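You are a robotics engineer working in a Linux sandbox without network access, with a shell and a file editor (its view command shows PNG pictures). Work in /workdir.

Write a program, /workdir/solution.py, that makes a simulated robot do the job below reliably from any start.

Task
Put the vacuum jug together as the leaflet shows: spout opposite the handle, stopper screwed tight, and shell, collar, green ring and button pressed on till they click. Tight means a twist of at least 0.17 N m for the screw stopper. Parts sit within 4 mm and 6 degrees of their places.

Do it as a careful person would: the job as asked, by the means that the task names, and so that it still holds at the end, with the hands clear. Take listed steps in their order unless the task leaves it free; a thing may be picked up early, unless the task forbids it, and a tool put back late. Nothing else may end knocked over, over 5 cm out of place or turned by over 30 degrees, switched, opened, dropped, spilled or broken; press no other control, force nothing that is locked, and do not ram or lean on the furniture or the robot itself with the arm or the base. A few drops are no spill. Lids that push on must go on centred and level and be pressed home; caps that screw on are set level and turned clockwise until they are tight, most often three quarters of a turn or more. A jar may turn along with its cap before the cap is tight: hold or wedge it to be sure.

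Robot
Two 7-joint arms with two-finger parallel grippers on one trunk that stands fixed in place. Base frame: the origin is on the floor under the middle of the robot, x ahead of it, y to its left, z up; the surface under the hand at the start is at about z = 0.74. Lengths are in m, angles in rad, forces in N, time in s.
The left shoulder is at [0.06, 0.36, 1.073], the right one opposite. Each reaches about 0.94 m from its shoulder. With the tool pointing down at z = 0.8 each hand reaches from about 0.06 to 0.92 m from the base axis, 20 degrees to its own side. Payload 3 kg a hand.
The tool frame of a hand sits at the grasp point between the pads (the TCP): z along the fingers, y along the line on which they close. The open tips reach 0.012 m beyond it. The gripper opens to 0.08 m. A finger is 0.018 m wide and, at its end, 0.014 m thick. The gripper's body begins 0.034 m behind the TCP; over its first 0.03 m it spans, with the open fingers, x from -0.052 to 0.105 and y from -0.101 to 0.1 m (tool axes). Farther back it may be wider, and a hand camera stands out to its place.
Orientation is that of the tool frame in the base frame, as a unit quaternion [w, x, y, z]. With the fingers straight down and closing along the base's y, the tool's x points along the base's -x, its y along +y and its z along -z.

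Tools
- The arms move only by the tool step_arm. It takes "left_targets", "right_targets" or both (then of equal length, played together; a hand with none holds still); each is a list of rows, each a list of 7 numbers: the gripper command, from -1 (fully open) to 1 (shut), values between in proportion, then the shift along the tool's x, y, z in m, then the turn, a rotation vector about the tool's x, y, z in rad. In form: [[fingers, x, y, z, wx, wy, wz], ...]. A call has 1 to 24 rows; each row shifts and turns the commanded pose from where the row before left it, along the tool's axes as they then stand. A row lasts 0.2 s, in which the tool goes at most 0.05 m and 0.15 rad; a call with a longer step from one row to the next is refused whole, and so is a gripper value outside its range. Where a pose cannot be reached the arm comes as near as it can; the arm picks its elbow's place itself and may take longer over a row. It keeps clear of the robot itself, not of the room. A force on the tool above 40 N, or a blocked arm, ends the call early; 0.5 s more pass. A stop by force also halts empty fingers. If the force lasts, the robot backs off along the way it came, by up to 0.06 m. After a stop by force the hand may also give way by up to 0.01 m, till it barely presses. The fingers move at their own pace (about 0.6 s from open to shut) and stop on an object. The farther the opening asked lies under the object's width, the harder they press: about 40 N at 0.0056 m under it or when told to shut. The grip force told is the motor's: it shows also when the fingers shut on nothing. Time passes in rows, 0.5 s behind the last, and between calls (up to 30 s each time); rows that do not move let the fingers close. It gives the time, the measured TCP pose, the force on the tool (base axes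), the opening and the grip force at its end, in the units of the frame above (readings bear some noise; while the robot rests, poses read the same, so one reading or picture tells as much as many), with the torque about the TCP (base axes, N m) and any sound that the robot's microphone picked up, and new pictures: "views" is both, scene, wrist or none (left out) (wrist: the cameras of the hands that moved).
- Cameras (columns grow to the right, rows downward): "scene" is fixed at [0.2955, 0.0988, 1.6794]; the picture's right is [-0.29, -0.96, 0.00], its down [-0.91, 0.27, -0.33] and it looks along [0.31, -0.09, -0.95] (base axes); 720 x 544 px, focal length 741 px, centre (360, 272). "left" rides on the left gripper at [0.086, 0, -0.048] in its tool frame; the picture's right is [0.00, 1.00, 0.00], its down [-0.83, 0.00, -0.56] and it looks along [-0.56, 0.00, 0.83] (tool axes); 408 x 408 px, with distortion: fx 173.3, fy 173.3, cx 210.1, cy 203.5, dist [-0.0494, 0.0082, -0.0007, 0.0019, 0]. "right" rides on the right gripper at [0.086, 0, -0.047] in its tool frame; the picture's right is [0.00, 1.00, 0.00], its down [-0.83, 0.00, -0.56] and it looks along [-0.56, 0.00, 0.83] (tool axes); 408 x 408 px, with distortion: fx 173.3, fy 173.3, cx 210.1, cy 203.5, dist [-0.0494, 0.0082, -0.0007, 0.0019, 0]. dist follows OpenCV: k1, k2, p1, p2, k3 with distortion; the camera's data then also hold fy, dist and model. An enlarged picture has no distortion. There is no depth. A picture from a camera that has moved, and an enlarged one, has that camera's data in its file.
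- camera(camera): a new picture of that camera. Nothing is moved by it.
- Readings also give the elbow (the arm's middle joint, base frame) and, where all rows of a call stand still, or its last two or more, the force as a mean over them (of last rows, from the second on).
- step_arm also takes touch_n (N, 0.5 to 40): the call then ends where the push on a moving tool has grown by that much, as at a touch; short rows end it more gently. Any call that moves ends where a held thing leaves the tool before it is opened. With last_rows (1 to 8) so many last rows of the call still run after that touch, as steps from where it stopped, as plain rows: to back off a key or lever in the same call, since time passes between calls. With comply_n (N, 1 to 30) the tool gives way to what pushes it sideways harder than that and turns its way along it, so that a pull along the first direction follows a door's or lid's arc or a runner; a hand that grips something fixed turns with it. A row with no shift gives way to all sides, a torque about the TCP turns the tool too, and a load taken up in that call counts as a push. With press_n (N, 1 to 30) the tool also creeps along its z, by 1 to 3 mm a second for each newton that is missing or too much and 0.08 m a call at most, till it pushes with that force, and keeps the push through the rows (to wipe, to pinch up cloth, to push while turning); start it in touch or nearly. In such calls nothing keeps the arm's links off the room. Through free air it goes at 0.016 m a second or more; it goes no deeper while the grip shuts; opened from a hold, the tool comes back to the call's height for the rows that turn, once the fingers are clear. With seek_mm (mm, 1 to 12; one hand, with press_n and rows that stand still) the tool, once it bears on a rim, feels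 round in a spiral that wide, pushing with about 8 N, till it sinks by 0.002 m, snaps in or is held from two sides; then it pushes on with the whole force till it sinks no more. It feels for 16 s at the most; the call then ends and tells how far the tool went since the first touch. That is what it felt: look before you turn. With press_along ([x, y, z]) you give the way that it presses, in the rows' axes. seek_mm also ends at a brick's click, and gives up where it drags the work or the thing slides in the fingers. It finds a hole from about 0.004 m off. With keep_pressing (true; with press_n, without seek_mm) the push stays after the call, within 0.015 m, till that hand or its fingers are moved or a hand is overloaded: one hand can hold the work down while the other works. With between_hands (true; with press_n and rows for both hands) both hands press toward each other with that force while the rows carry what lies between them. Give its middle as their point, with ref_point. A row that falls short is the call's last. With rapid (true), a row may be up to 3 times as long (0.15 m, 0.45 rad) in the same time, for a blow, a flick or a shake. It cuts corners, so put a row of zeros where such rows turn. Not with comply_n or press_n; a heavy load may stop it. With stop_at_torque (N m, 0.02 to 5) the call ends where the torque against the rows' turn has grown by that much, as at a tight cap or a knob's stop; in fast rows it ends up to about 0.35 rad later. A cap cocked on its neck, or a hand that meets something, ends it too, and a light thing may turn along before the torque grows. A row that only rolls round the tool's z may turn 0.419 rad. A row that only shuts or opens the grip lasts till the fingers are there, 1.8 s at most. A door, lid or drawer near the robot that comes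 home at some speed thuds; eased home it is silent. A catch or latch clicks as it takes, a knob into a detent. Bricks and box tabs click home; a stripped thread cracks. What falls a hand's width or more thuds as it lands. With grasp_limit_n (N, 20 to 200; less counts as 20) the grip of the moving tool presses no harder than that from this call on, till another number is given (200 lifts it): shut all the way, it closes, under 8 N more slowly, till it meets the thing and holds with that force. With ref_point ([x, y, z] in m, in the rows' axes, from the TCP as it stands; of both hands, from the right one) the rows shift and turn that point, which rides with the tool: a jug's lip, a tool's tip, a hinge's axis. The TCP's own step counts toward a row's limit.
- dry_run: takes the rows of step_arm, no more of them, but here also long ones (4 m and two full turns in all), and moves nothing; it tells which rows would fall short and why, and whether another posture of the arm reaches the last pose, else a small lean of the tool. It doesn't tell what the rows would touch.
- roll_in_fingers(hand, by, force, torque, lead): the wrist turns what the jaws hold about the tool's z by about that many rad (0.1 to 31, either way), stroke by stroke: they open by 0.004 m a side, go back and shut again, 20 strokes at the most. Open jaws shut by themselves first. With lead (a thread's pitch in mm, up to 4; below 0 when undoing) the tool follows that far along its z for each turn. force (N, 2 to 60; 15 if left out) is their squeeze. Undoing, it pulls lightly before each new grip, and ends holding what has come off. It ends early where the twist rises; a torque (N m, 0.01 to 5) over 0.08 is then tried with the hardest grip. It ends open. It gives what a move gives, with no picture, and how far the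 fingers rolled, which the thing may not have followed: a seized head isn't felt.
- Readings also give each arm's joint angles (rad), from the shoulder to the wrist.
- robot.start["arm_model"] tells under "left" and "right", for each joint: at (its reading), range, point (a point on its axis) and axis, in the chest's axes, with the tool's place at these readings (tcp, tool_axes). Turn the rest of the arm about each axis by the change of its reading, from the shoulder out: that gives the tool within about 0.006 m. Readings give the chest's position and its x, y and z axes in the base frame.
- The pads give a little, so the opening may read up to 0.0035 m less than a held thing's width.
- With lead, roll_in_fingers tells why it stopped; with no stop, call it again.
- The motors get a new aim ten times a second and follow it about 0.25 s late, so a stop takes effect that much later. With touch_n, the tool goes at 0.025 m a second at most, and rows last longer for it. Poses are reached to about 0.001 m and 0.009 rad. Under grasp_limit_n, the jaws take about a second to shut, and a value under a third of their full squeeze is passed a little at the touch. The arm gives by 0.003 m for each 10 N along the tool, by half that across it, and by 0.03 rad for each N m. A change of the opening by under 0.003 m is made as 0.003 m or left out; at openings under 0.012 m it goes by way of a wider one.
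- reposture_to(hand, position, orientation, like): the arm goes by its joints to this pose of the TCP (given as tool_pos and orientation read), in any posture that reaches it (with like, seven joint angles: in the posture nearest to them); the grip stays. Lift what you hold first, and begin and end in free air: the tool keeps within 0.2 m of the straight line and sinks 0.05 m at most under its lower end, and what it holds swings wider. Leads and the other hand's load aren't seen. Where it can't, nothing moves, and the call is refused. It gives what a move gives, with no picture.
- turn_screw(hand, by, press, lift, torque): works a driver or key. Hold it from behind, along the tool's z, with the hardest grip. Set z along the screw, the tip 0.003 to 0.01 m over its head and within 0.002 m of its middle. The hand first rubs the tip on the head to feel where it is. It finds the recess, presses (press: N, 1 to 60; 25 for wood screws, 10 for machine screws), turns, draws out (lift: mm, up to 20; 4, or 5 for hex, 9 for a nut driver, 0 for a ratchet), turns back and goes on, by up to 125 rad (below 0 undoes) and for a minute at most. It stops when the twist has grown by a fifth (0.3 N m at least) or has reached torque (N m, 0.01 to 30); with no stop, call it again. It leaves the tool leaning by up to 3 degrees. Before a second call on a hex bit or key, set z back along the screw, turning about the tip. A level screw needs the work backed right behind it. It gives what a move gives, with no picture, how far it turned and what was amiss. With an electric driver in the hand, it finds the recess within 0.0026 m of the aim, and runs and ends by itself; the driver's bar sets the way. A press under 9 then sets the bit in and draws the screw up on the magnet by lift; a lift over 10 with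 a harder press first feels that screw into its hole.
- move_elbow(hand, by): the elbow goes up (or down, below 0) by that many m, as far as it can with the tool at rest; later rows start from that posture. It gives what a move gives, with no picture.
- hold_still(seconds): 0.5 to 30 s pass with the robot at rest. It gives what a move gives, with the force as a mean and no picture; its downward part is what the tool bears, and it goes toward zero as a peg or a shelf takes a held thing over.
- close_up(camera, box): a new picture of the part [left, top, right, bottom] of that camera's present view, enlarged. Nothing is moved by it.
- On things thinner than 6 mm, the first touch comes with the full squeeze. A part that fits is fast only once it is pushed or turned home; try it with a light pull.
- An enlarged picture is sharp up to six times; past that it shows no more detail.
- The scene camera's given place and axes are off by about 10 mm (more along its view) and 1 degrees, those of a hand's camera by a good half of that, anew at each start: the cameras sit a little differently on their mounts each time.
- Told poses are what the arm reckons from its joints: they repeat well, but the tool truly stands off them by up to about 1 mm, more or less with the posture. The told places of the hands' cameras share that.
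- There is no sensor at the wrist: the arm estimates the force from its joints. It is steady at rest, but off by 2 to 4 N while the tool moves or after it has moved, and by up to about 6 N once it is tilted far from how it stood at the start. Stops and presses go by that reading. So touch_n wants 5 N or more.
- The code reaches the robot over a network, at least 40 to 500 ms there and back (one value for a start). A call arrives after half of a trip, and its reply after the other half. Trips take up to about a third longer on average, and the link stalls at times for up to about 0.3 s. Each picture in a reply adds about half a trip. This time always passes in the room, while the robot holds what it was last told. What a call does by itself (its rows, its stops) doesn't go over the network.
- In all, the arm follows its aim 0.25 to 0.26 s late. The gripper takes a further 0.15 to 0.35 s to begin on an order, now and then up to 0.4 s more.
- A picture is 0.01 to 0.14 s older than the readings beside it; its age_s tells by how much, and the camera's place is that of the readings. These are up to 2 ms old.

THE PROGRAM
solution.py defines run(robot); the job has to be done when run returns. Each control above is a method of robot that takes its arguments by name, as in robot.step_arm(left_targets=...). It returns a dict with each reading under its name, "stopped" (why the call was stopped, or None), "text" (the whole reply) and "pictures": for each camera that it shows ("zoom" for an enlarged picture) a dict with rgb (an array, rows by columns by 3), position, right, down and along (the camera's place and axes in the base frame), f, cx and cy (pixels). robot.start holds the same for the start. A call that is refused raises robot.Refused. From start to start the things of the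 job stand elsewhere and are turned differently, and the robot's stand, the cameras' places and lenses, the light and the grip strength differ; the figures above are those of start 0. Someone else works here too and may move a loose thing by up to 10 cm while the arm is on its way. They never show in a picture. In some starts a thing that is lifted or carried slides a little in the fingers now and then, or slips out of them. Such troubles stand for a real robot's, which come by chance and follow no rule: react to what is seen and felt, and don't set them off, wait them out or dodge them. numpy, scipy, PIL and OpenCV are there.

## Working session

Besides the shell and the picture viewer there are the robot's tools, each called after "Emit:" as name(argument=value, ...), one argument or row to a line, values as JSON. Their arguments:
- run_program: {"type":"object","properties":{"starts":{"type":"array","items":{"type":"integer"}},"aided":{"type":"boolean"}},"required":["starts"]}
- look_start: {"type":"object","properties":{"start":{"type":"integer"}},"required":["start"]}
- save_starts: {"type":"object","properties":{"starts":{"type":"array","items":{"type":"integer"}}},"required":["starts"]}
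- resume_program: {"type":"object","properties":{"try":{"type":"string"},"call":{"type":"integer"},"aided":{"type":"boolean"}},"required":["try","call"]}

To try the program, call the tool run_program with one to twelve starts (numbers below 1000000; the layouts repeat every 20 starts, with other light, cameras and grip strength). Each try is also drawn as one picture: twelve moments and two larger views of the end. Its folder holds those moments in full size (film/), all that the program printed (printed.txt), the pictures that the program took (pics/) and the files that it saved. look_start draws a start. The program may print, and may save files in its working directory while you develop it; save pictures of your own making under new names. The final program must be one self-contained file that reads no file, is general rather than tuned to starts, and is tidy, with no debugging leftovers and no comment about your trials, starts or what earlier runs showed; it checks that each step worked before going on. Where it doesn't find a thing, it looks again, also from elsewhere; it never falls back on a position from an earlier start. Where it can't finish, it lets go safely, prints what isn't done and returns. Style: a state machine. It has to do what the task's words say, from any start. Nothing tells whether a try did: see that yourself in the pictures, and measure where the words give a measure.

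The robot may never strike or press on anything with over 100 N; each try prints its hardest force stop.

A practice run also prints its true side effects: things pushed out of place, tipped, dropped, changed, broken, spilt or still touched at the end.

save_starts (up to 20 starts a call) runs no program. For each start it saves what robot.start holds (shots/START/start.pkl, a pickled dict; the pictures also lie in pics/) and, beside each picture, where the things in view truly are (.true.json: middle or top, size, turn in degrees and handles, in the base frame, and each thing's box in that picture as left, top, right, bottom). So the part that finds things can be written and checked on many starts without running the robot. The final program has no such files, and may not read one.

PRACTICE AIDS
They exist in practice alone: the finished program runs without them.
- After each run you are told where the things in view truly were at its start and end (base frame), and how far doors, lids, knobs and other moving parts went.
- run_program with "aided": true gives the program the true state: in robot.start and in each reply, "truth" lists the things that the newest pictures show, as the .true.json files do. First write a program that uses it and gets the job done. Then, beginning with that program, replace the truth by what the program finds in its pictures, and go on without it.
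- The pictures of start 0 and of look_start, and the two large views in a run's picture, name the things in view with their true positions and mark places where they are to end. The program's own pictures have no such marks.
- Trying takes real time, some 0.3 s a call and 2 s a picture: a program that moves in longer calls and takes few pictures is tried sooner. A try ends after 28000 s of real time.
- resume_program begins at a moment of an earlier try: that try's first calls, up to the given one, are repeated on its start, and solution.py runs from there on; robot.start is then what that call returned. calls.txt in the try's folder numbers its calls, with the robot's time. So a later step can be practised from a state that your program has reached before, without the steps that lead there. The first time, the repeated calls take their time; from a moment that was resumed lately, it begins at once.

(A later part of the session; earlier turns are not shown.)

Emit:
run_program(
  starts=[60,61,62,63,67,68,69,70,71,72],
)

```text
start 60: the program ran to its end; ended at 836 s after 459 calls; force stops 0; side effects: none; picture: runs/033_start60/film.png
truly, at the start (base frame, m): jug foot middle [0.626, 0.015, 0.757], turned -93.0 degrees; liner cushion middle [0.533, -0.083, 0.748], turned -13.0 degrees; mirrored flask liner middle [0.714, 0.221, 0.822], turned -39.0 degrees; neck seal middle [0.466, 0.047, 0.747], turned 33.0 degrees; tea leaf basket middle [0.677, -0.077, 0.781], turned 84.0 degrees; steel jug shell middle [0.554, 0.229, 0.781], turned -96.0 degrees; spout collar middle [0.57, -0.178, 0.763], turned -103.0 degrees; screw stopper middle [0.376, 0.086, 0.762], turned 160.0 degrees; marker ring middle [0.474, -0.192, 0.745], turned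 4.0 degrees; pouring button middle [0.619, -0.075, 0.751], turned 175.0 degrees; jug leaflet middle [0.847, -0.083, 0.873], turned -94.0 degrees; oval serving board middle [0.668, -0.51, 0.832], turned -90.0 degrees; oval serving board middle [0.726, -0.51, 0.832], turned -90.0 degrees; oval serving board middle [0.784, -0.51, 0.832], turned -90.0 degrees
truly, at the end (base frame, m): jug foot middle [0.626, 0.016, 0.757], turned -157.0 degrees; liner cushion middle [0.627, 0.016, 0.753], turned 23.0 degrees; mirrored flask liner middle [0.625, 0.016, 0.843], turned -123.0 degrees; neck seal middle [0.625, 0.016, 0.926], turned -32.0 degrees; tea leaf basket middle [0.625, 0.016, 0.924], turned 39.0 degrees; steel jug shell middle [0.647, 0.029, 0.84], turned -149.0 degrees; spout collar middle [0.618, 0.011, 0.934], turned -150.0 degrees; screw stopper middle [0.626, 0.016, 0.96], turned 116.0 degrees; marker ring middle [0.626, 0.016, 0.98], turned 24.0 degrees; pouring button middle [0.626, 0.016, 0.984], turned -44.0 degrees; oval serving board middle [0.668, -0.51, 0.832], turned -90.0 degrees
The jug is put together.
calls 459 t 835

start 61: the program ran to its end; ended at 943 s after 599 calls; force stops 0; side effects: none; picture: runs/033_start61/film.png
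truly, at the start (base frame, m): jug foot middle [0.324, -0.055, 0.757], turned 61.0 degrees; liner cushion middle [0.53, 0.083, 0.748], turned 151.0 degrees; mirrored flask liner middle [0.599, 0.24, 0.822], turned -16.0 degrees; neck seal middle [0.575, -0.079, 0.747], turned 168.0 degrees; tea leaf basket middle [0.416, -0.197, 0.781], turned 159.0 degrees; steel jug shell middle [0.371, 0.162, 0.781], turned 72.0 degrees; spout collar middle [0.472, -0.087, 0.763], turned -145.0 degrees; screw stopper middle [0.304, -0.266, 0.762], turned 76.0 degrees; marker ring middle [0.452, 0.013, 0.745], turned 79.0 degrees; pouring button middle [0.569, -0.283, 0.751], turned 155.0 degrees; oval serving board middle [0.568, -0.51, 0.832], turned -90.0 degrees; oval serving board middle [0.626, -0.51, 0.832], turned -90.0 degrees; oval serving board middle [0.684, -0.51, 0.832], turned -90.0 degrees; board holder middle [0.654, -0.51, 0.777], turned -90.0 degrees; oval serving board middle [0.742, -0.51, 0.832], turned -90.0 degrees; jug leaflet middle [0.794, -0.012, 0.873], turned -89.0 degrees
truly, at the end (base frame, m): jug foot middle [0.328, -0.057, 0.757], turned 19.0 degrees; liner cushion middle [0.328, -0.057, 0.753], turned -131.0 degrees; mirrored flask liner middle [0.328, -0.057, 0.843], turned -98.0 degrees; neck seal middle [0.328, -0.057, 0.926], turned 146.0 degrees; tea leaf basket middle [0.328, -0.057, 0.924], turned 97.0 degrees; steel jug shell middle [0.331, -0.033, 0.84], turned -97.0 degrees; spout collar middle [0.327, -0.067, 0.934], turned -93.0 degrees; screw stopper middle [0.328, -0.057, 0.96], turned 53.0 degrees; marker ring middle [0.328, -0.057, 0.98], turned 59.0 degrees; pouring button middle [0.328, -0.057, 0.984], turned -127.0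 degrees; oval serving board middle [0.568, -0.51, 0.832], turned -90.0 degrees; oval serving board middle [0.626, -0.51, 0.832], turned -90.0 degrees; oval serving board middle [0.684, -0.51, 0.832], turned -90.0 degrees
pick: the collar is no longer where it was
aim: the jug is no longer where it was
aim: the jug is no longer where it was
aim: the jug is no longer where it was
aim: the jug is no longer where it was
The jug is put together.
calls 599 t 943

start 62: the program ran to its end; ended at 739 s after 445 calls; force stops 0; side effects: none; picture: runs/033_start62/film.png
truly, at the start (base frame, m): jug foot middle [0.514, 0.07, 0.757], turned -94.0 degrees; liner cushion middle [0.59, 0.192, 0.748], turned -89.0 degrees; mirrored flask liner middle [0.639, 0.284, 0.822], turned 173.0 degrees; neck seal middle [0.649, 0.009, 0.747], turned 31.0 degrees; tea leaf basket middle [0.63, -0.142, 0.781], turned -138.0 degrees; steel jug shell middle [0.335, 0.266, 0.781], turned -28.0 degrees; spout collar middle [0.516, -0.076, 0.763], turned 125.0 degrees; screw stopper middle [0.378, 0.038, 0.762], turned -166.0 degrees; marker ring middle [0.426, -0.2, 0.745], turned 109.0 degrees; pouring button middle [0.603, -0.064, 0.751], turned -112.0 degrees; oval serving board middle [0.618, -0.46, 0.832], turned -90.0 degrees; oval serving board middle [0.676, -0.46, 0.832], turned -90.0 degrees; oval serving board middle [0.734, -0.46, 0.832], turned -90.0 degrees; board holder middle [0.704, -0.46, 0.777], turned -90.0 degrees; oval serving board middle [0.792, -0.46, 0.832], turned -90.0 degrees; jug leaflet middle [0.826, -0.054, 0.873], turned -96.0 degrees
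truly, at the end (base frame, m): jug foot middle [0.514, 0.071, 0.757], turned -130.0 degrees; liner cushion middle [0.515, 0.071, 0.753], turned 115.0 degrees; mirrored flask liner middle [0.515, 0.072, 0.843], turned 117.0 degrees; neck seal middle [0.516, 0.072, 0.926], turned -68.0 degrees; tea leaf basket middle [0.515, 0.072, 0.924], turned -153.0 degrees; steel jug shell middle [0.536, 0.083, 0.84], turned -151.0 degrees; spout collar middle [0.505, 0.067, 0.934], turned -153.0 degrees; screw stopper middle [0.514, 0.071, 0.96], turned 119.0 degrees; marker ring middle [0.514, 0.071, 0.98], turned 130.0 degrees; pouring button middle [0.514, 0.071, 0.984], turned -52.0 degrees; oval serving board middle [0.618, -0.46, 0.832], turned -90.0 degrees
The jug is put together.
calls 445 t 739

start 63: the program ran to its end; ended at 1349 s after 441 calls; force stops 0; side effects: none; picture: runs/033_start63/film.png
truly, at the start (base frame, m): jug foot middle [0.455, 0.156, 0.757], turned -115.0 degrees; liner cushion middle [0.491, 0.006, 0.748], turned -145.0 degrees; mirrored flask liner middle [0.592, 0.299, 0.822], turned -88.0 degrees; neck seal middle [0.611, -0.066, 0.747], turned -136.0 degrees; tea leaf basket middle [0.434, -0.219, 0.781], turned 3.0 degrees; steel jug shell middle [0.361, 0.377, 0.781], turned -129.0 degrees; spout collar middle [0.271, -0.076, 0.763], turned -78.0 degrees; screw stopper middle [0.374, 0.005, 0.762], turned 119.0 degrees; marker ring middle [0.378, -0.08, 0.745], turned -55.0 degrees; pouring button middle [0.273, 0.114, 0.751], turned 122.0 degrees; oval serving board middle [0.626, -0.41, 0.832], turned -90.0 degrees; oval serving board middle [0.568, -0.41, 0.832], turned -90.0 degrees; oval serving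 board middle [0.684, -0.41, 0.832], turned -90.0 degrees; oval serving board middle [0.742, -0.41, 0.832], turned -90.0 degrees; board holder middle [0.654, -0.41, 0.777], turned -90.0 degrees; jug leaflet middle [0.813, 0.021, 0.873], turned -89.0 degrees
truly, at the end (base frame, m): jug foot middle [0.455, 0.156, 0.757], turned -115.0 degrees; mirrored flask liner middle [0.455, 0.156, 0.843], turned -108.0 degrees; neck seal middle [0.611, -0.066, 0.747], turned -136.0 degrees; tea leaf basket middle [0.434, -0.219, 0.781], turned 3.0 degrees; steel jug shell middle [0.361, 0.377, 0.781], turned -129.0 degrees; spout collar middle [0.271, -0.076, 0.763], turned -78.0 degrees; screw stopper middle [0.374, 0.005, 0.762], turned 119.0 degrees; marker ring middle [0.378, -0.08, 0.745], turned -55.0 degrees; pouring button middle [0.273, 0.114, 0.751], turned 122.0 degrees; oval serving board middle [0.568, -0.41, 0.832], turned -90.0 degrees
pick: the right arm did not get where it was sent
pick: the right arm did not get where it was sent
pick: the right arm did not get where it was sent
pick: the right arm did not get where it was sent
pick: the right arm did not get where it was sent
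pick: the right arm did not get where it was sent
pick: the right arm did not get where it was sent
pick: the right arm did not get where it was sent
pick: the right arm did not get where it was sent
pick: the right arm did not get where it was sent
pick: the right arm did not get where it was sent
pick: the right arm did not get where it was sent
pick: the right arm did not get where it was sent
pick: the right arm did not get where it was sent
pick: the right arm did not get where it was sent
Not done: the shell is not fitted.
Not done: the seal is not fitted.
Not done: the collar is not fitted.
Not done: the basket is not fitted.
Not done: the stopper is not fitted.
Not done: the ring is not fitted.
Not done: the button is not fitted.
calls 441 t 1349

start 67: the program ran to its end; ended at 818 s after 574 calls; force stops 0; side effects: none; picture: runs/033_start67/film.png
truly, at the start (base frame, m): jug foot middle [0.544, -0.08, 0.757], turned -92.0 degrees; liner cushion middle [0.665, -0.046, 0.748], turned 47.0 degrees; mirrored flask liner middle [0.697, 0.121, 0.822], turned 76.0 degrees; neck seal middle [0.634, -0.286, 0.747], turned 93.0 degrees; tea leaf basket middle [0.728, -0.159, 0.781], turned 58.0 degrees; steel jug shell middle [0.487, 0.096, 0.781], turned -174.0 degrees; spout collar middle [0.415, -0.068, 0.763], turned -164.0 degrees; screw stopper middle [0.427, -0.263, 0.762], turned -179.0 degrees; marker ring middle [0.526, -0.419, 0.745], turned -52.0 degrees; pouring button middle [0.346, -0.233, 0.751], turned 55.0 degrees; oval serving board middle [0.668, -0.61, 0.832], turned -90.0 degrees; oval serving board middle [0.726, -0.61, 0.832], turned -90.0 degrees; oval serving board middle [0.784, -0.61, 0.832], turned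 -90.0 degrees
truly, at the end (base frame, m): jug foot middle [0.543, -0.08, 0.757], turned -108.0 degrees; steel jug shell middle [0.529, -0.059, 0.84], turned -60.0 degrees; spout collar middle [0.546, -0.09, 0.934], turned -65.0 degrees; screw stopper middle [0.542, -0.081, 0.96], turned -86.0 degrees; marker ring middle [0.542, -0.081, 0.979], turned -23.0 degrees; pouring button middle [0.542, -0.081, 0.984], turned 97.0 degrees; oval serving board middle [0.668, -0.61, 0.832], turned -90.0 degrees
pick: something is in the way over the ring
Not sure: a joint was not heard to click.
calls 574 t 818

start 68: the program ran to its end; ended at 1141 s after 611 calls; force stops 0; side effects: none; picture: runs/033_start68/film.png
truly, at the start (base frame, m): jug foot middle [0.579, 0.048, 0.757], turned 173.0 degrees; liner cushion middle [0.498, -0.193, 0.748], turned 66.0 degrees; mirrored flask liner middle [0.654, 0.284, 0.822], turned 95.0 degrees; neck seal middle [0.531, -0.069, 0.747], turned 39.0 degrees; tea leaf basket middle [0.376, -0.241, 0.781], turned -76.0 degrees; steel jug shell middle [0.387, 0.301, 0.781], turned -81.0 degrees; spout collar middle [0.395, -0.062, 0.763], turned -29.0 degrees; screw stopper middle [0.569, 0.183, 0.762], turned -82.0 degrees; marker ring middle [0.649, -0.131, 0.745], turned -4.0 degrees; pouring button middle [0.309, -0.067, 0.751], turned 24.0 degrees; oval serving board middle [0.618, -0.46, 0.832], turned -90.0 degrees; oval serving board middle [0.676, -0.46, 0.832], turned -90.0 degrees; oval serving board middle [0.734, -0.46, 0.832], turned -90.0 degrees; board holder middle [0.704, -0.46, 0.777], turned -90.0 degrees; oval serving board middle [0.792, -0.46, 0.832], turned -90.0 degrees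; jug leaflet middle [0.842, -0.066, 0.873], turned -85.0 degrees
truly, at the end (base frame, m): jug foot middle [0.58, 0.049, 0.757], turned 133.0 degrees; mirrored flask liner middle [0.579, 0.05, 0.843], turned 35.0 degrees; neck seal middle [0.579, 0.05, 0.926], turned -1.0 degrees; tea leaf basket middle [0.579, 0.049, 0.924], turned -95.0 degrees; steel jug shell middle [0.563, 0.067, 0.84], turned -48.0 degrees; spout collar middle [0.587, 0.041, 0.934], turned -48.0 degrees; screw stopper middle [0.58, 0.049, 0.96], turned -102.0 degrees; marker ring middle [0.58, 0.049, 0.98], turned 16.0 degrees; pouring button middle [0.58, 0.049, 0.984], turned 4.0 degrees; oval serving board middle [0.618, -0.46, 0.832], turned -90.0 degrees
pick: the right arm did not get where it was sent
pick: the right arm did not get where it was sent
pick: the right arm did not get where it was sent
pick: the right arm did not get where it was sent
pick: the right arm did not get where it was sent
pick: the right arm did not get where it was sent
pick: the right arm did not get where it was sent
The jug is put together.
calls 611 t 1141

start 69: the program ran to its end; ended at 885 s after 460 calls; force stops 0; side effects: none; picture: runs/033_start69/film.png
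truly, at the start (base frame, m): jug foot middle [0.518, 0.147, 0.757], turned -81.0 degrees; liner cushion middle [0.669, -0.085, 0.748], turned -76.0 degrees; mirrored flask liner middle [0.649, 0.263, 0.822], turned -174.0 degrees; neck seal middle [0.455, -0.115, 0.747], turned 0.0 degrees; tea leaf basket middle [0.564, 0.042, 0.781], turned 38.0 degrees; steel jug shell middle [0.5, 0.321, 0.781], turned 175.0 degrees; spout collar middle [0.474, -0.232, 0.763], turned 158.0 degrees; screw stopper middle [0.492, 0.016, 0.762], turned -95.0 degrees; marker ring middle [0.401, 0.104, 0.745], turned -117.0 degrees; pouring button middle [0.381, -0.1, 0.751], turned 138.0 degrees; oval serving board middle [0.668, -0.41, 0.832], turned -90.0 degrees; oval serving board middle [0.726, -0.41, 0.832], turned -90.0 degrees; oval serving board middle [0.784, -0.41, 0.832], turned -90.0 degrees; jug leaflet middle [0.883, 0.066, 0.873], turned -85.0 degrees; board holder middle [0.754, -0.41, 0.777], turned -90.0 degrees; oval serving board middle [0.842, -0.41, 0.832], turned -90.0 degrees
truly, at the end (base frame, m): jug foot middle [0.519, 0.147, 0.757], turned -103.0 degrees; mirrored flask liner middle [0.519, 0.147, 0.843], turned 144.0 degrees; neck seal middle [0.519, 0.147, 0.926], turned 96.0 degrees; tea leaf basket middle [0.518, 0.147, 0.924], turned -25.0 degrees; steel jug shell middle [0.532, 0.167, 0.84], turned -122.0 degrees; spout collar middle [0.514, 0.138, 0.934], turned -123.0 degrees; screw stopper middle [0.519, 0.147, 0.96], turned 142.0 degrees; marker ring middle [0.519, 0.147, 0.98], turned -179.0 degrees; pouring button middle [0.519, 0.147, 0.984], turned 138.0 degrees
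pick: the collar is no longer where it was
insert: the button does not sit right in the fingers
The jug is put together.
calls 460 t 885

start 70: the program ran to its end; ended at 844 s after 465 calls; force stops 0; side effects: none; picture: runs/033_start70/film.png
truly, at the start (base frame, m): jug foot middle [0.549, -0.088, 0.757], turned -81.0 degrees; liner cushion middle [0.391, -0.013, 0.748], turned -112.0 degrees; mirrored flask liner middle [0.564, 0.14, 0.822], turned 92.0 degrees; neck seal middle [0.338, -0.243, 0.747], turned -18.0 degrees; tea leaf basket middle [0.481, 0.029, 0.781], turned 68.0 degrees; steel jug shell middle [0.391, 0.151, 0.781], turned 76.0 degrees; spout collar middle [0.347, -0.1, 0.763], turned -174.0 degrees; screw stopper middle [0.428, -0.239, 0.762], turned -164.0 degrees; marker ring middle [0.664, 0.007, 0.745], turned 0.0 degrees; pouring button middle [0.608, -0.254, 0.751], turned 162.0 degrees; oval serving board middle [0.618, -0.56, 0.832], turned -90.0 degrees; oval serving board middle [0.676, -0.56, 0.832], turned -90.0 degrees; oval serving board middle [0.734, -0.56, 0.832], turned -90.0 degrees; oval serving board middle [0.792, -0.56, 0.832], turned -90.0 degrees; board holder middle [0.704, -0.56, 0.777], turned -90.0 degrees; jug leaflet middle [0.869, -0.024, 0.873], turned -76.0 degrees
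truly, at the end (base frame, m): jug foot middle [0.548, -0.088, 0.757], turned -123.0 degrees; liner cushion middle [0.548, -0.089, 0.753], turned -115.0 degrees; mirrored flask liner middle [0.548, -0.088, 0.843], turned 29.0 degrees; neck seal middle [0.548, -0.088, 0.926], turned -99.0 degrees; tea leaf basket middle [0.548, -0.088, 0.924], turned 28.0 degrees; steel jug shell middle [0.573, -0.091, 0.84], turned 172.0 degrees; spout collar middle [0.539, -0.086, 0.934], turned 171.0 degrees; screw stopper middle [0.548, -0.088, 0.96], turned 153.0 degrees; marker ring middle [0.548, -0.088, 0.98], turned 40.0 degrees; pouring button middle [0.548, -0.088, 0.984], turned -158.0 degrees; oval serving board middle [0.618, -0.56, 0.832], turned -90.0 degrees; oval serving board middle [0.676, -0.56, 0.832], turned -90.0 degrees
The jug is put together.
calls 465 t 844

start 71: the program ran to its end; ended at 1430 s after 1015 calls; force stops 0; side effects: vj button is still touched; picture: runs/033_start71/film.png
truly, at the start (base frame, m): jug foot middle [0.463, 0.011, 0.757], turned -95.0 degrees; liner cushion middle [0.589, 0.024, 0.748], turned 91.0 degrees; mirrored flask liner middle [0.556, 0.177, 0.822], turned 175.0 degrees; neck seal middle [0.369, -0.269, 0.747], turned 87.0 degrees; tea leaf basket middle [0.595, -0.055, 0.781], turned 104.0 degrees; steel jug shell middle [0.315, 0.127, 0.781], turned 154.0 degrees; spout collar middle [0.463, -0.152, 0.763], turned 28.0 degrees; screw stopper middle [0.317, -0.108, 0.762], turned 38.0 degrees; marker ring middle [0.589, -0.184, 0.745], turned -172.0 degrees; pouring button middle [0.54, -0.27, 0.751], turned -70.0 degrees; jug leaflet middle [0.778, -0.112, 0.873], turned -94.0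 degrees; oval serving board middle [0.568, -0.51, 0.832], turned -90.0 degrees; oval serving board middle [0.626, -0.51, 0.832], turned -90.0 degrees; oval serving board middle [0.684, -0.51, 0.832], turned -90.0 degrees; oval serving board middle [0.742, -0.51, 0.832], turned -90.0 degrees; board holder middle [0.654, -0.51, 0.777], turned -90.0 degrees
truly, at the end (base frame, m): jug foot middle [0.467, 0.007, 0.757], turned -116.0 degrees; steel jug shell middle [0.466, 0.032, 0.84], turned -87.0 degrees; spout collar middle [0.467, -0.002, 0.934], turned -85.0 degrees; screw stopper middle [0.467, 0.008, 0.96], turned 16.0 degrees; marker ring middle [0.467, 0.008, 0.98], turned -131.0 degrees; pouring button middle [0.284, 0.031, 0.778], turned 36.0 degrees; oval serving board middle [0.568, -0.51, 0.832], turned -90.0 degrees; oval serving board middle [0.626, -0.51, 0.832], turned -90.0 degrees; oval serving board middle [0.684, -0.51, 0.832], turned -90.0 degrees
aim: the jug is no longer where it was
aim: the button has left the fingers
pick: the fingers have missed the button
pick: the button is no longer where it was
aim: the jug is no longer where it was
aim: the jug is no longer where it was
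finish: the button does not sit right in the fingers
Not done: the button is not fitted.
Not sure: a joint was not heard to click.
calls 1015 t 1430

start 72: the program ran to its end; ended at 1084 s after 377 calls; force stops 0; side effects: none; picture: runs/033_start72/film.png
truly, at the start (base frame, m): jug foot middle [0.445, 0.048, 0.757], turned -91.0 degrees; liner cushion middle [0.545, -0.304, 0.748], turned 147.0 degrees; mirrored flask liner middle [0.611, 0.184, 0.822], turned 29.0 degrees; neck seal middle [0.604, 0.047, 0.747], turned -108.0 degrees; tea leaf basket middle [0.456, -0.182, 0.781], turned 12.0 degrees; steel jug shell middle [0.434, 0.2, 0.824], turned -31.0 degrees; spout collar middle [0.442, -0.101, 0.763], turned -171.0 degrees; screw stopper middle [0.269, 0.039, 0.762], turned 6.0 degrees; marker ring middle [0.27, -0.077, 0.745], turned -14.0 degrees; pouring button middle [0.325, -0.222, 0.751], turned 64.0 degrees; oval serving board middle [0.568, -0.51, 0.832], turned -90.0 degrees; oval serving board middle [0.626, -0.51, 0.832], turned -90.0 degrees; oval serving board middle [0.684, -0.51, 0.832], turned -90.0 degrees; board holder middle [0.654, -0.51, 0.777], turned -90.0 degrees; oval serving board middle [0.742, -0.51, 0.832], turned -90.0 degrees; jug leaflet middle [0.794, 0.037, 0.873], turned -91.0 degrees
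truly, at the end (base frame, m): jug foot middle [0.445, 0.048, 0.757], turned -91.0 degrees; liner cushion middle [0.545, -0.304, 0.748], turned 147.0 degrees; mirrored flask liner middle [0.611, 0.184, 0.822], turned 29.0 degrees; neck seal middle [0.603, -0.048, 0.747], turned -169.0 degrees; tea leaf basket middle [0.582, -0.168, 0.782], turned 12.0 degrees; steel jug shell middle [0.434, 0.2, 0.824], turned -31.0 degrees; spout collar middle [0.436, -0.153, 0.763], turned -140.0 degrees; screw stopper middle [0.269, 0.039, 0.762], turned 6.0 degrees; marker ring middle [0.27, -0.077, 0.745], turned -14.0 degrees; pouring button middle [0.325, -0.222, 0.751], turned 64.0 degrees; oval serving board middle [0.568, -0.51, 0.832], turned -90.0 degrees; oval serving board middle [0.626, -0.51, 0.832], turned -90.0 degrees; oval serving board middle [0.684, -0.51, 0.832], turned -90.0 degrees
choose: there is no room to get at the cushion
choose: there is no room to get at the cushion
choose: there is no room to get at the cushion
choose: there is no room to get at the cushion
choose: there is no room to get at the cushion
choose: there is no room to get at the cushion
choose: there is no room to get at the cushion
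choose: there is no room to get at the cushion
choose: there is no room to get at the cushion
choose: there is no room to get at the cushion
choose: there is no room to get at the cushion
choose: there is no room to get at the cushion
choose: there is no room to get at the cushion
choose: there is no room to get at the cushion
choose: there is no room to get at the cushion
Not done: the cushion is not fitted.
Not done: the liner is not fitted.
Not done: the shell is not fitted.
Not done: the seal is not fitted.
Not done: the collar is not fitted.
Not done: the basket is not fitted.
Not done: the stopper is not fitted.
Not done: the ring is not fitted.
Not done: the button is not fitted.
calls 377 t 1084
```

```bash
cd /workdir && ls && wc -l src/*.py && cat src/a_base.py src/b_shapes.py
```

```text
dev
pics
runs
shots
solution.py
src
src_old
start0
v
  117 src/a_base.py
  165 src/b_shapes.py
  241 src/c_view.py
  183 src/d_arm.py
   99 src/e_room.py
  152 src/f_find.py
  191 src/g_plan.py
  503 src/h_job.py
 1651 total
"""Assembles the vacuum jug.

The parts are found with the hand cameras by matching their known shapes. A state
machine then takes them through the leaflet's steps and checks each one.
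Lengths are in m and angles in rad, save for the outlines of the parts (mm).
"""
import copy
import itertools
from collections import Counter, namedtuple

import cv2
import numpy as np
from scipy.optimize import least_squares
from scipy.spatial import cKDTree
from scipy.spatial.transform import Rotation

MM = 0.001
TABLE_Z = 0.74
UP = np.array([0.0, 0.0, 1.0])


class Trouble(Exception):
    """A step cannot go on as it was planned."""


# ---------------------------------------------------------------- geometry

def turn(vector):
    return Rotation.from_rotvec(vector).as_matrix()


def turn_z(angle):
    return turn(angle * UP)


def turn_of(matrix):
    return Rotation.from_matrix(matrix).as_rotvec()


def unit(vector):
    return vector / np.maximum(np.linalg.norm(vector, axis=-1, keepdims=True), 1e-12)


def wrap(angle):
    return (angle + np.pi) % (2 * np.pi) - np.pi


def bearing(vector):
    return float(np.arctan2(vector[1], vector[0]))


def heading(angle):
    return np.array([np.cos(angle), np.sin(angle), 0.0])


def angles(count):
    return np.arange(count) * 2 * np.pi / count


def turn_between(a, b):
    """The least turn that takes direction a to direction b."""
    normal = np.cross(a, b)
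    return turn(unit(normal) * np.arctan2(np.linalg.norm(normal), a @ b))


def apart(a, b):
    """Distance of two points as seen from above."""
    return float(np.hypot(a[0] - b[0], a[1] - b[1]))


class Pose:
    def __init__(self, p=(0, 0, 0), R=np.eye(3)):
        self.p = np.array(p, float)
        self.R = np.array(R, float)

    def __matmul__(self, other):
        return Pose(self.p + self.R @ other.p, self.R @ other.R)

    def inverse(self):
        return Pose(-self.R.T @ self.p, self.R.T)

    def place(self, points):
        return np.asarray(points) @ self.R.T + self.p

    def local(self, points):
        return (np.asarray(points) - self.p) @ self.R

    def raised(self, by):
        return Pose(self.p + by * UP, self.R)

    def at_height(self, z):
        return self.raised(z - self.p[2])

    def turned(self, by):
        return Pose(self.p, self.R @ turn_z(by))

    @property
    def axis(self):
        return self.R[:, 2]

    @property
    def yaw(self):
        return bearing(self.R[:, 0])

    @property
    def tilt(self):
        return float(np.arccos(np.clip(self.axis[2], -1, 1)))


def upright(p, yaw=0.0):
    return Pose(p, turn_z(yaw))


def tool_down(p, yaw, pitch=0.0):
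    """Tool pose with the fingers down and the hand camera facing along yaw."""
    return Pose(p, turn_z(yaw) @ np.diag([-1.0, 1.0, -1.0]) @ turn([0, pitch, 0]))


# ---------------------------------------------------------------- the parts

def line(a, b, spacing):
    count = int(np.linalg.norm(b - a) / spacing)
    return a + (np.arange(count)[:, None] + 0.5) / max(count, 1) * (b - a)


def straight(a, b, spacing):
    """Points and tangents of a straight edge."""
    points = line(a, b, spacing)
    return points, np.tile(unit(b - a), (len(points), 1))


def circle(r, z, spacing):
    """Points and tangents of a level circle."""
    around = angles(max(8, int(2 * np.pi * r / spacing)))
    c, s = np.cos(around), np.sin(around)
    return np.c_[r * c, r * s, z + 0 * c], np.c_[-s, c, 0 * c]


class Shape:
    """A solid of revolution, perhaps with a handle or a spout.

    outline: the closed section, anticlockwise in (radius, height).
    rims: the circles of the outline that show as edges.
    bends: smooth circles of it, which show only against the background.
    rods: (from, to, radius) of what stands out from the side; a bare edge has radius 0.
    """
    CELL = 0.25 * MM

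    def __init__(self, outline, rims, bends=(), rods=()):
        self.outline = np.array(outline) * MM
        self.rims = np.array(rims) * MM
        self.bends = [outline.index(bend) for bend in bends]
        self.rods = [(np.array(a) * MM, np.array(b) * MM, r * MM) for a, b, r in rods]
        self.radius, self.height = self.outline.max(0)
        self.span = np.hypot(self.radius, self.height / 2)
        self.middle = self.height / 2 * UP
        solid = np.zeros((int(self.height / self.CELL) + 5, int(self.radius / self.CELL) + 4), np.uint8)
        cv2.fillPoly(solid, [np.round(self.outline / self.CELL + [0, 2]).astype(np.int32)], 1)
        self.solid = cv2.erode(solid, np.ones((3, 3), np.uint8)).astype(bool)
        self.hull = np.vstack([circle(r, z, 6 * MM)[0] for r, z in self.outline])
        skin = [point for a, b in zip(self.outline, self.outline[1:]) if b[1] >= a[1] for point in line(a, b, 12 * MM)]
        self.cloud = np.vstack([self.hull, *(circle(r, z, 7 * MM)[0] for r, z in skin),
                                *(line(a, b, 7 * MM) + r * side for a, b, r in self.rods
                                  for side in np.vstack([np.eye(3), -np.eye(3)]))])
        self.zone, self.body = (-1.0, 1.0), True

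    def round_part(self, low=-MM, high=None):
        """The same shape, of which only the round body between two heights counts."""
        part, high = copy.copy(self), high or self.height + MM
        part.zone, part.middle, part.rods = (low, high), (low + high) / 2 * UP, []
        part.hull = self.hull[(self.hull[:, 2] >= low) & (self.hull[:, 2] <= high)]
        return part

    def rods_alone(self, count=None):
        part = copy.copy(self)
        part.body, part.rods = False, self.rods[:count]
        return part

    @property
    def extent(self):
        return self.cloud if self.rods else self.hull

    def hidden(self, points, eye):
        steps = np.r_[0.6, 1.1, np.arange(1.8, 2 * self.span / MM, 1.3)] * MM
        rays = points[:, None] + unit(eye - points)[:, None] * steps[:, None]
        rows = np.clip(rays[..., 2] / self.CELL + 2.5, 0, self.solid.shape[0] - 1).astype(int)
        cols = np.hypot(rays[..., 0], rays[..., 1]) / self.CELL + 0.5
        return self.solid[rows, np.minimum(cols, self.solid.shape[1] - 1).astype(int)].any(1)

    def body_edges(self, eye, spacing):
        lines = [circle(r, z, spacing) for r, z in self.rims]
        for i in self.bends:
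            points, tangents = circle(*self.outline[i], spacing)
            out = np.cross(tangents, UP)
            facing = [((dz * out - dr * UP) * (eye - points)).sum(1) > 0
                      for dr, dz in np.diff(self.outline[i - 1:i + 2], axis=0)]
            lines.append((points[facing[0] != facing[1]], tangents[facing[0] != facing[1]]))
        for (r0, z0), (r1, z1) in zip(self.outline, np.roll(self.outline, -1, 0)):
            if z1 - z0 < 4 * MM or r0 == r1 == 0:
                continue
            cosine = (r0 + (r1 - r0) / (z1 - z0) * (eye[2] - z0)) / max(np.hypot(*eye[:2]), 1e-6)
            if abs(cosine) < 0.98:
                for side in (-1, 1):
                    out = heading(bearing(eye) + side * np.arccos(cosine))
                    lines.append(straight(*[r0 * out + z0 * UP, r1 * out + z1 * UP][::side], spacing))
        return lines

    def edges(self, eye, spacing):
        """Points, tangents and edge numbers of what an eye (own frame) sees of the shape."""
        lines = self.body_edges(eye, spacing) if self.body else []
        for a, b, r in self.rods:
            out = r * unit(np.cross(b - a, eye - a))
            lines.append(straight(a + out, b + out, spacing))
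            if r:
                lines.append(straight(b - out, a - out, spacing))
        points, tangents = (np.vstack(part) for part in zip(*lines))
        numbers = np.concatenate([np.full(len(edge[0]), i) for i, edge in enumerate(lines)])
        seen = (points[:, 2] >= self.zone[0]) & (points[:, 2] <= self.zone[1])
        seen[seen] = ~self.hidden(points[seen], eye)
        return points[seen], tangents[seen], numbers[seen]


HANDLE = [(-53, 0, 128), (-81, 0, 127), (-90, 0, 118), (-93, 0, 85), (-87, 0, 47), (-77, 0, 39), (-53, 0, 36)]
SPOUT = [(27.5, -12.3, 46.4), (49.8, -3.6, 45.4), (49.8, 3.6, 45.4), (27.5, 12.3, 46.4)]

SHAPES = {
    "foot": Shape(
        [(0, 0), (52.5, 0), (52.5, 17), (48, 17), (48, 32.8), (47.1, 34), (45.7, 34), (45.7, 5),
         (25.6, 5), (25.6, 11), (23.3, 11), (22.3, 10), (22.3, 5), (0, 5)],
        [(52.5, 0), (52.5, 17), (47.1, 34), (45.7, 34), (25.6, 11), (23.3, 11), (22.3, 5)]),
    "cushion": Shape(
        [(0, 0), (20.8, 0), (21.6, 1), (21.6, 15), (20.8, 16), (0, 16)],
        [(21.6, 1), (20.8, 16)], [(21.6, 15)]),
    "liner": Shape(
        [(0, 0), (39, 0), (43, 5), (43, 111), (40, 120), (33, 131), (22, 142), (22, 164), (18, 164),
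         (18, 140), (40, 112), (40, 6), (0, 6)],
        [(43, 5), (22, 142), (22, 164), (18, 164)], [(43, 111), (40, 120), (33, 131)]),
    "shell": Shape(
        [(52.5, 0), (52.5, 126), (45, 143), (26, 154), (26, 167), (25, 168), (22.8, 168),
         (22.8, 151), (42, 140), (48.5, 125), (48.5, 0)],
        [(52.5, 0), (48.5, 0), (26, 167), (25, 168), (22.8, 168)],
        [(52.5, 126), (45, 143)], [(a, b, 7.5) for a, b in zip(HANDLE, HANDLE[1:])]),
    "seal": Shape(
        [(14.5, 0), (17.3, 0), (17.3, 6), (24.6, 6), (24.6, 13), (23.7, 14), (14.5, 14)],
        [(24.6, 6), (24.6, 13), (23.7, 14), (14.5, 14)]),
    "collar": Shape(
        [(26.6, 0), (30, 0), (30, 45.5), (28.7, 47), (21.4, 47), (20.2, 45.9), (20.2, 25), (26.6, 25)],
        [(30, 0), (28.7, 47), (21.4, 47), (20.2, 45.9), (20.2, 25)],
        [(30, 45.5)], [(a, b, 0) for a, b in zip(SPOUT, SPOUT[1:])]),
    "basket": Shape(
        [(0, 0), (12, 0), (14, 2), (14, 50), (19.25, 50), (19.25, 53), (4, 53), (4, 81.5), (2.8, 83), (0, 83)],
        [(14, 2), (19.25, 50), (19.25, 53), (2.8, 83)]),
    "stopper": Shape(
        [(7, 0), (18, 0), (19.2, 1.5), (19.2, 18.5), (25.2, 18.5), (25.2, 35), (24, 36), (16, 36),
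         (16, 43), (15.1, 44), (9.55, 44), (9.55, 34), (0, 34), (0, 20), (7, 20)],
        [(19.2, 1.5), (25.2, 18.5), (24, 36), (16, 36), (16, 43), (15.1, 44), (9.55, 44)]),
    "ring": Shape(
        [(16.5, 0), (23.5, 0), (23.5, 9.5), (22.1, 11), (16.5, 11)],
        [(23.5, 0), (16.5, 0), (23.5, 9.5), (22.1, 11), (16.5, 11)]),
    "button": Shape(
        [(0, 0), (8, 0), (9, 1.2), (9, 9.2), (14, 9.2), (14, 19), (8, 21), (0, 21.6)],
        [(14, 9.2), (14, 19)]),
}

# What is measured of a part from close by: while it is loose, and once it is in the jug.
CLOSE = {name: shape.round_part({"liner": 0.145, "shell": 0.155}.get(name, -MM)) for name, shape in SHAPES.items()}
FITTED = {**CLOSE, **{name: SHAPES[name].round_part(low) for name, low in
                      [("cushion", 0.008), ("seal", 0.005), ("basket", 0.052), ("stopper", 0.03), ("ring", 0.005)]}}
POINTERS = {"shell": SHAPES["shell"].rods_alone(1), "collar": SHAPES["collar"].rods_alone()}
SKIRT = SHAPES["shell"].round_part(high=0.05)



def top(name, pose):
    return pose.place(SHAPES[name].height * UP)


LEAFLET_CORNERS = [(0, -210, 0), (0, 210, 0), (134, 210, 265), (134, -210, 265)]
LEAFLET = Shape([(0, 0), (1, 0), (1, 1), (0, 1)], [],
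                rods=[(LEAFLET_CORNERS[i - 1], LEAFLET_CORNERS[i], 0) for i in range(4)])
LEAFLET.hull = np.array(LEAFLET_CORNERS + [(193, -210, 0), (193, 210, 0)]) * MM
LEAFLET.cloud = np.vstack([line(point, point + [0, 0.42, 0], 0.012) for point in line(*LEAFLET.hull[[0, 3]], 0.012)])
```

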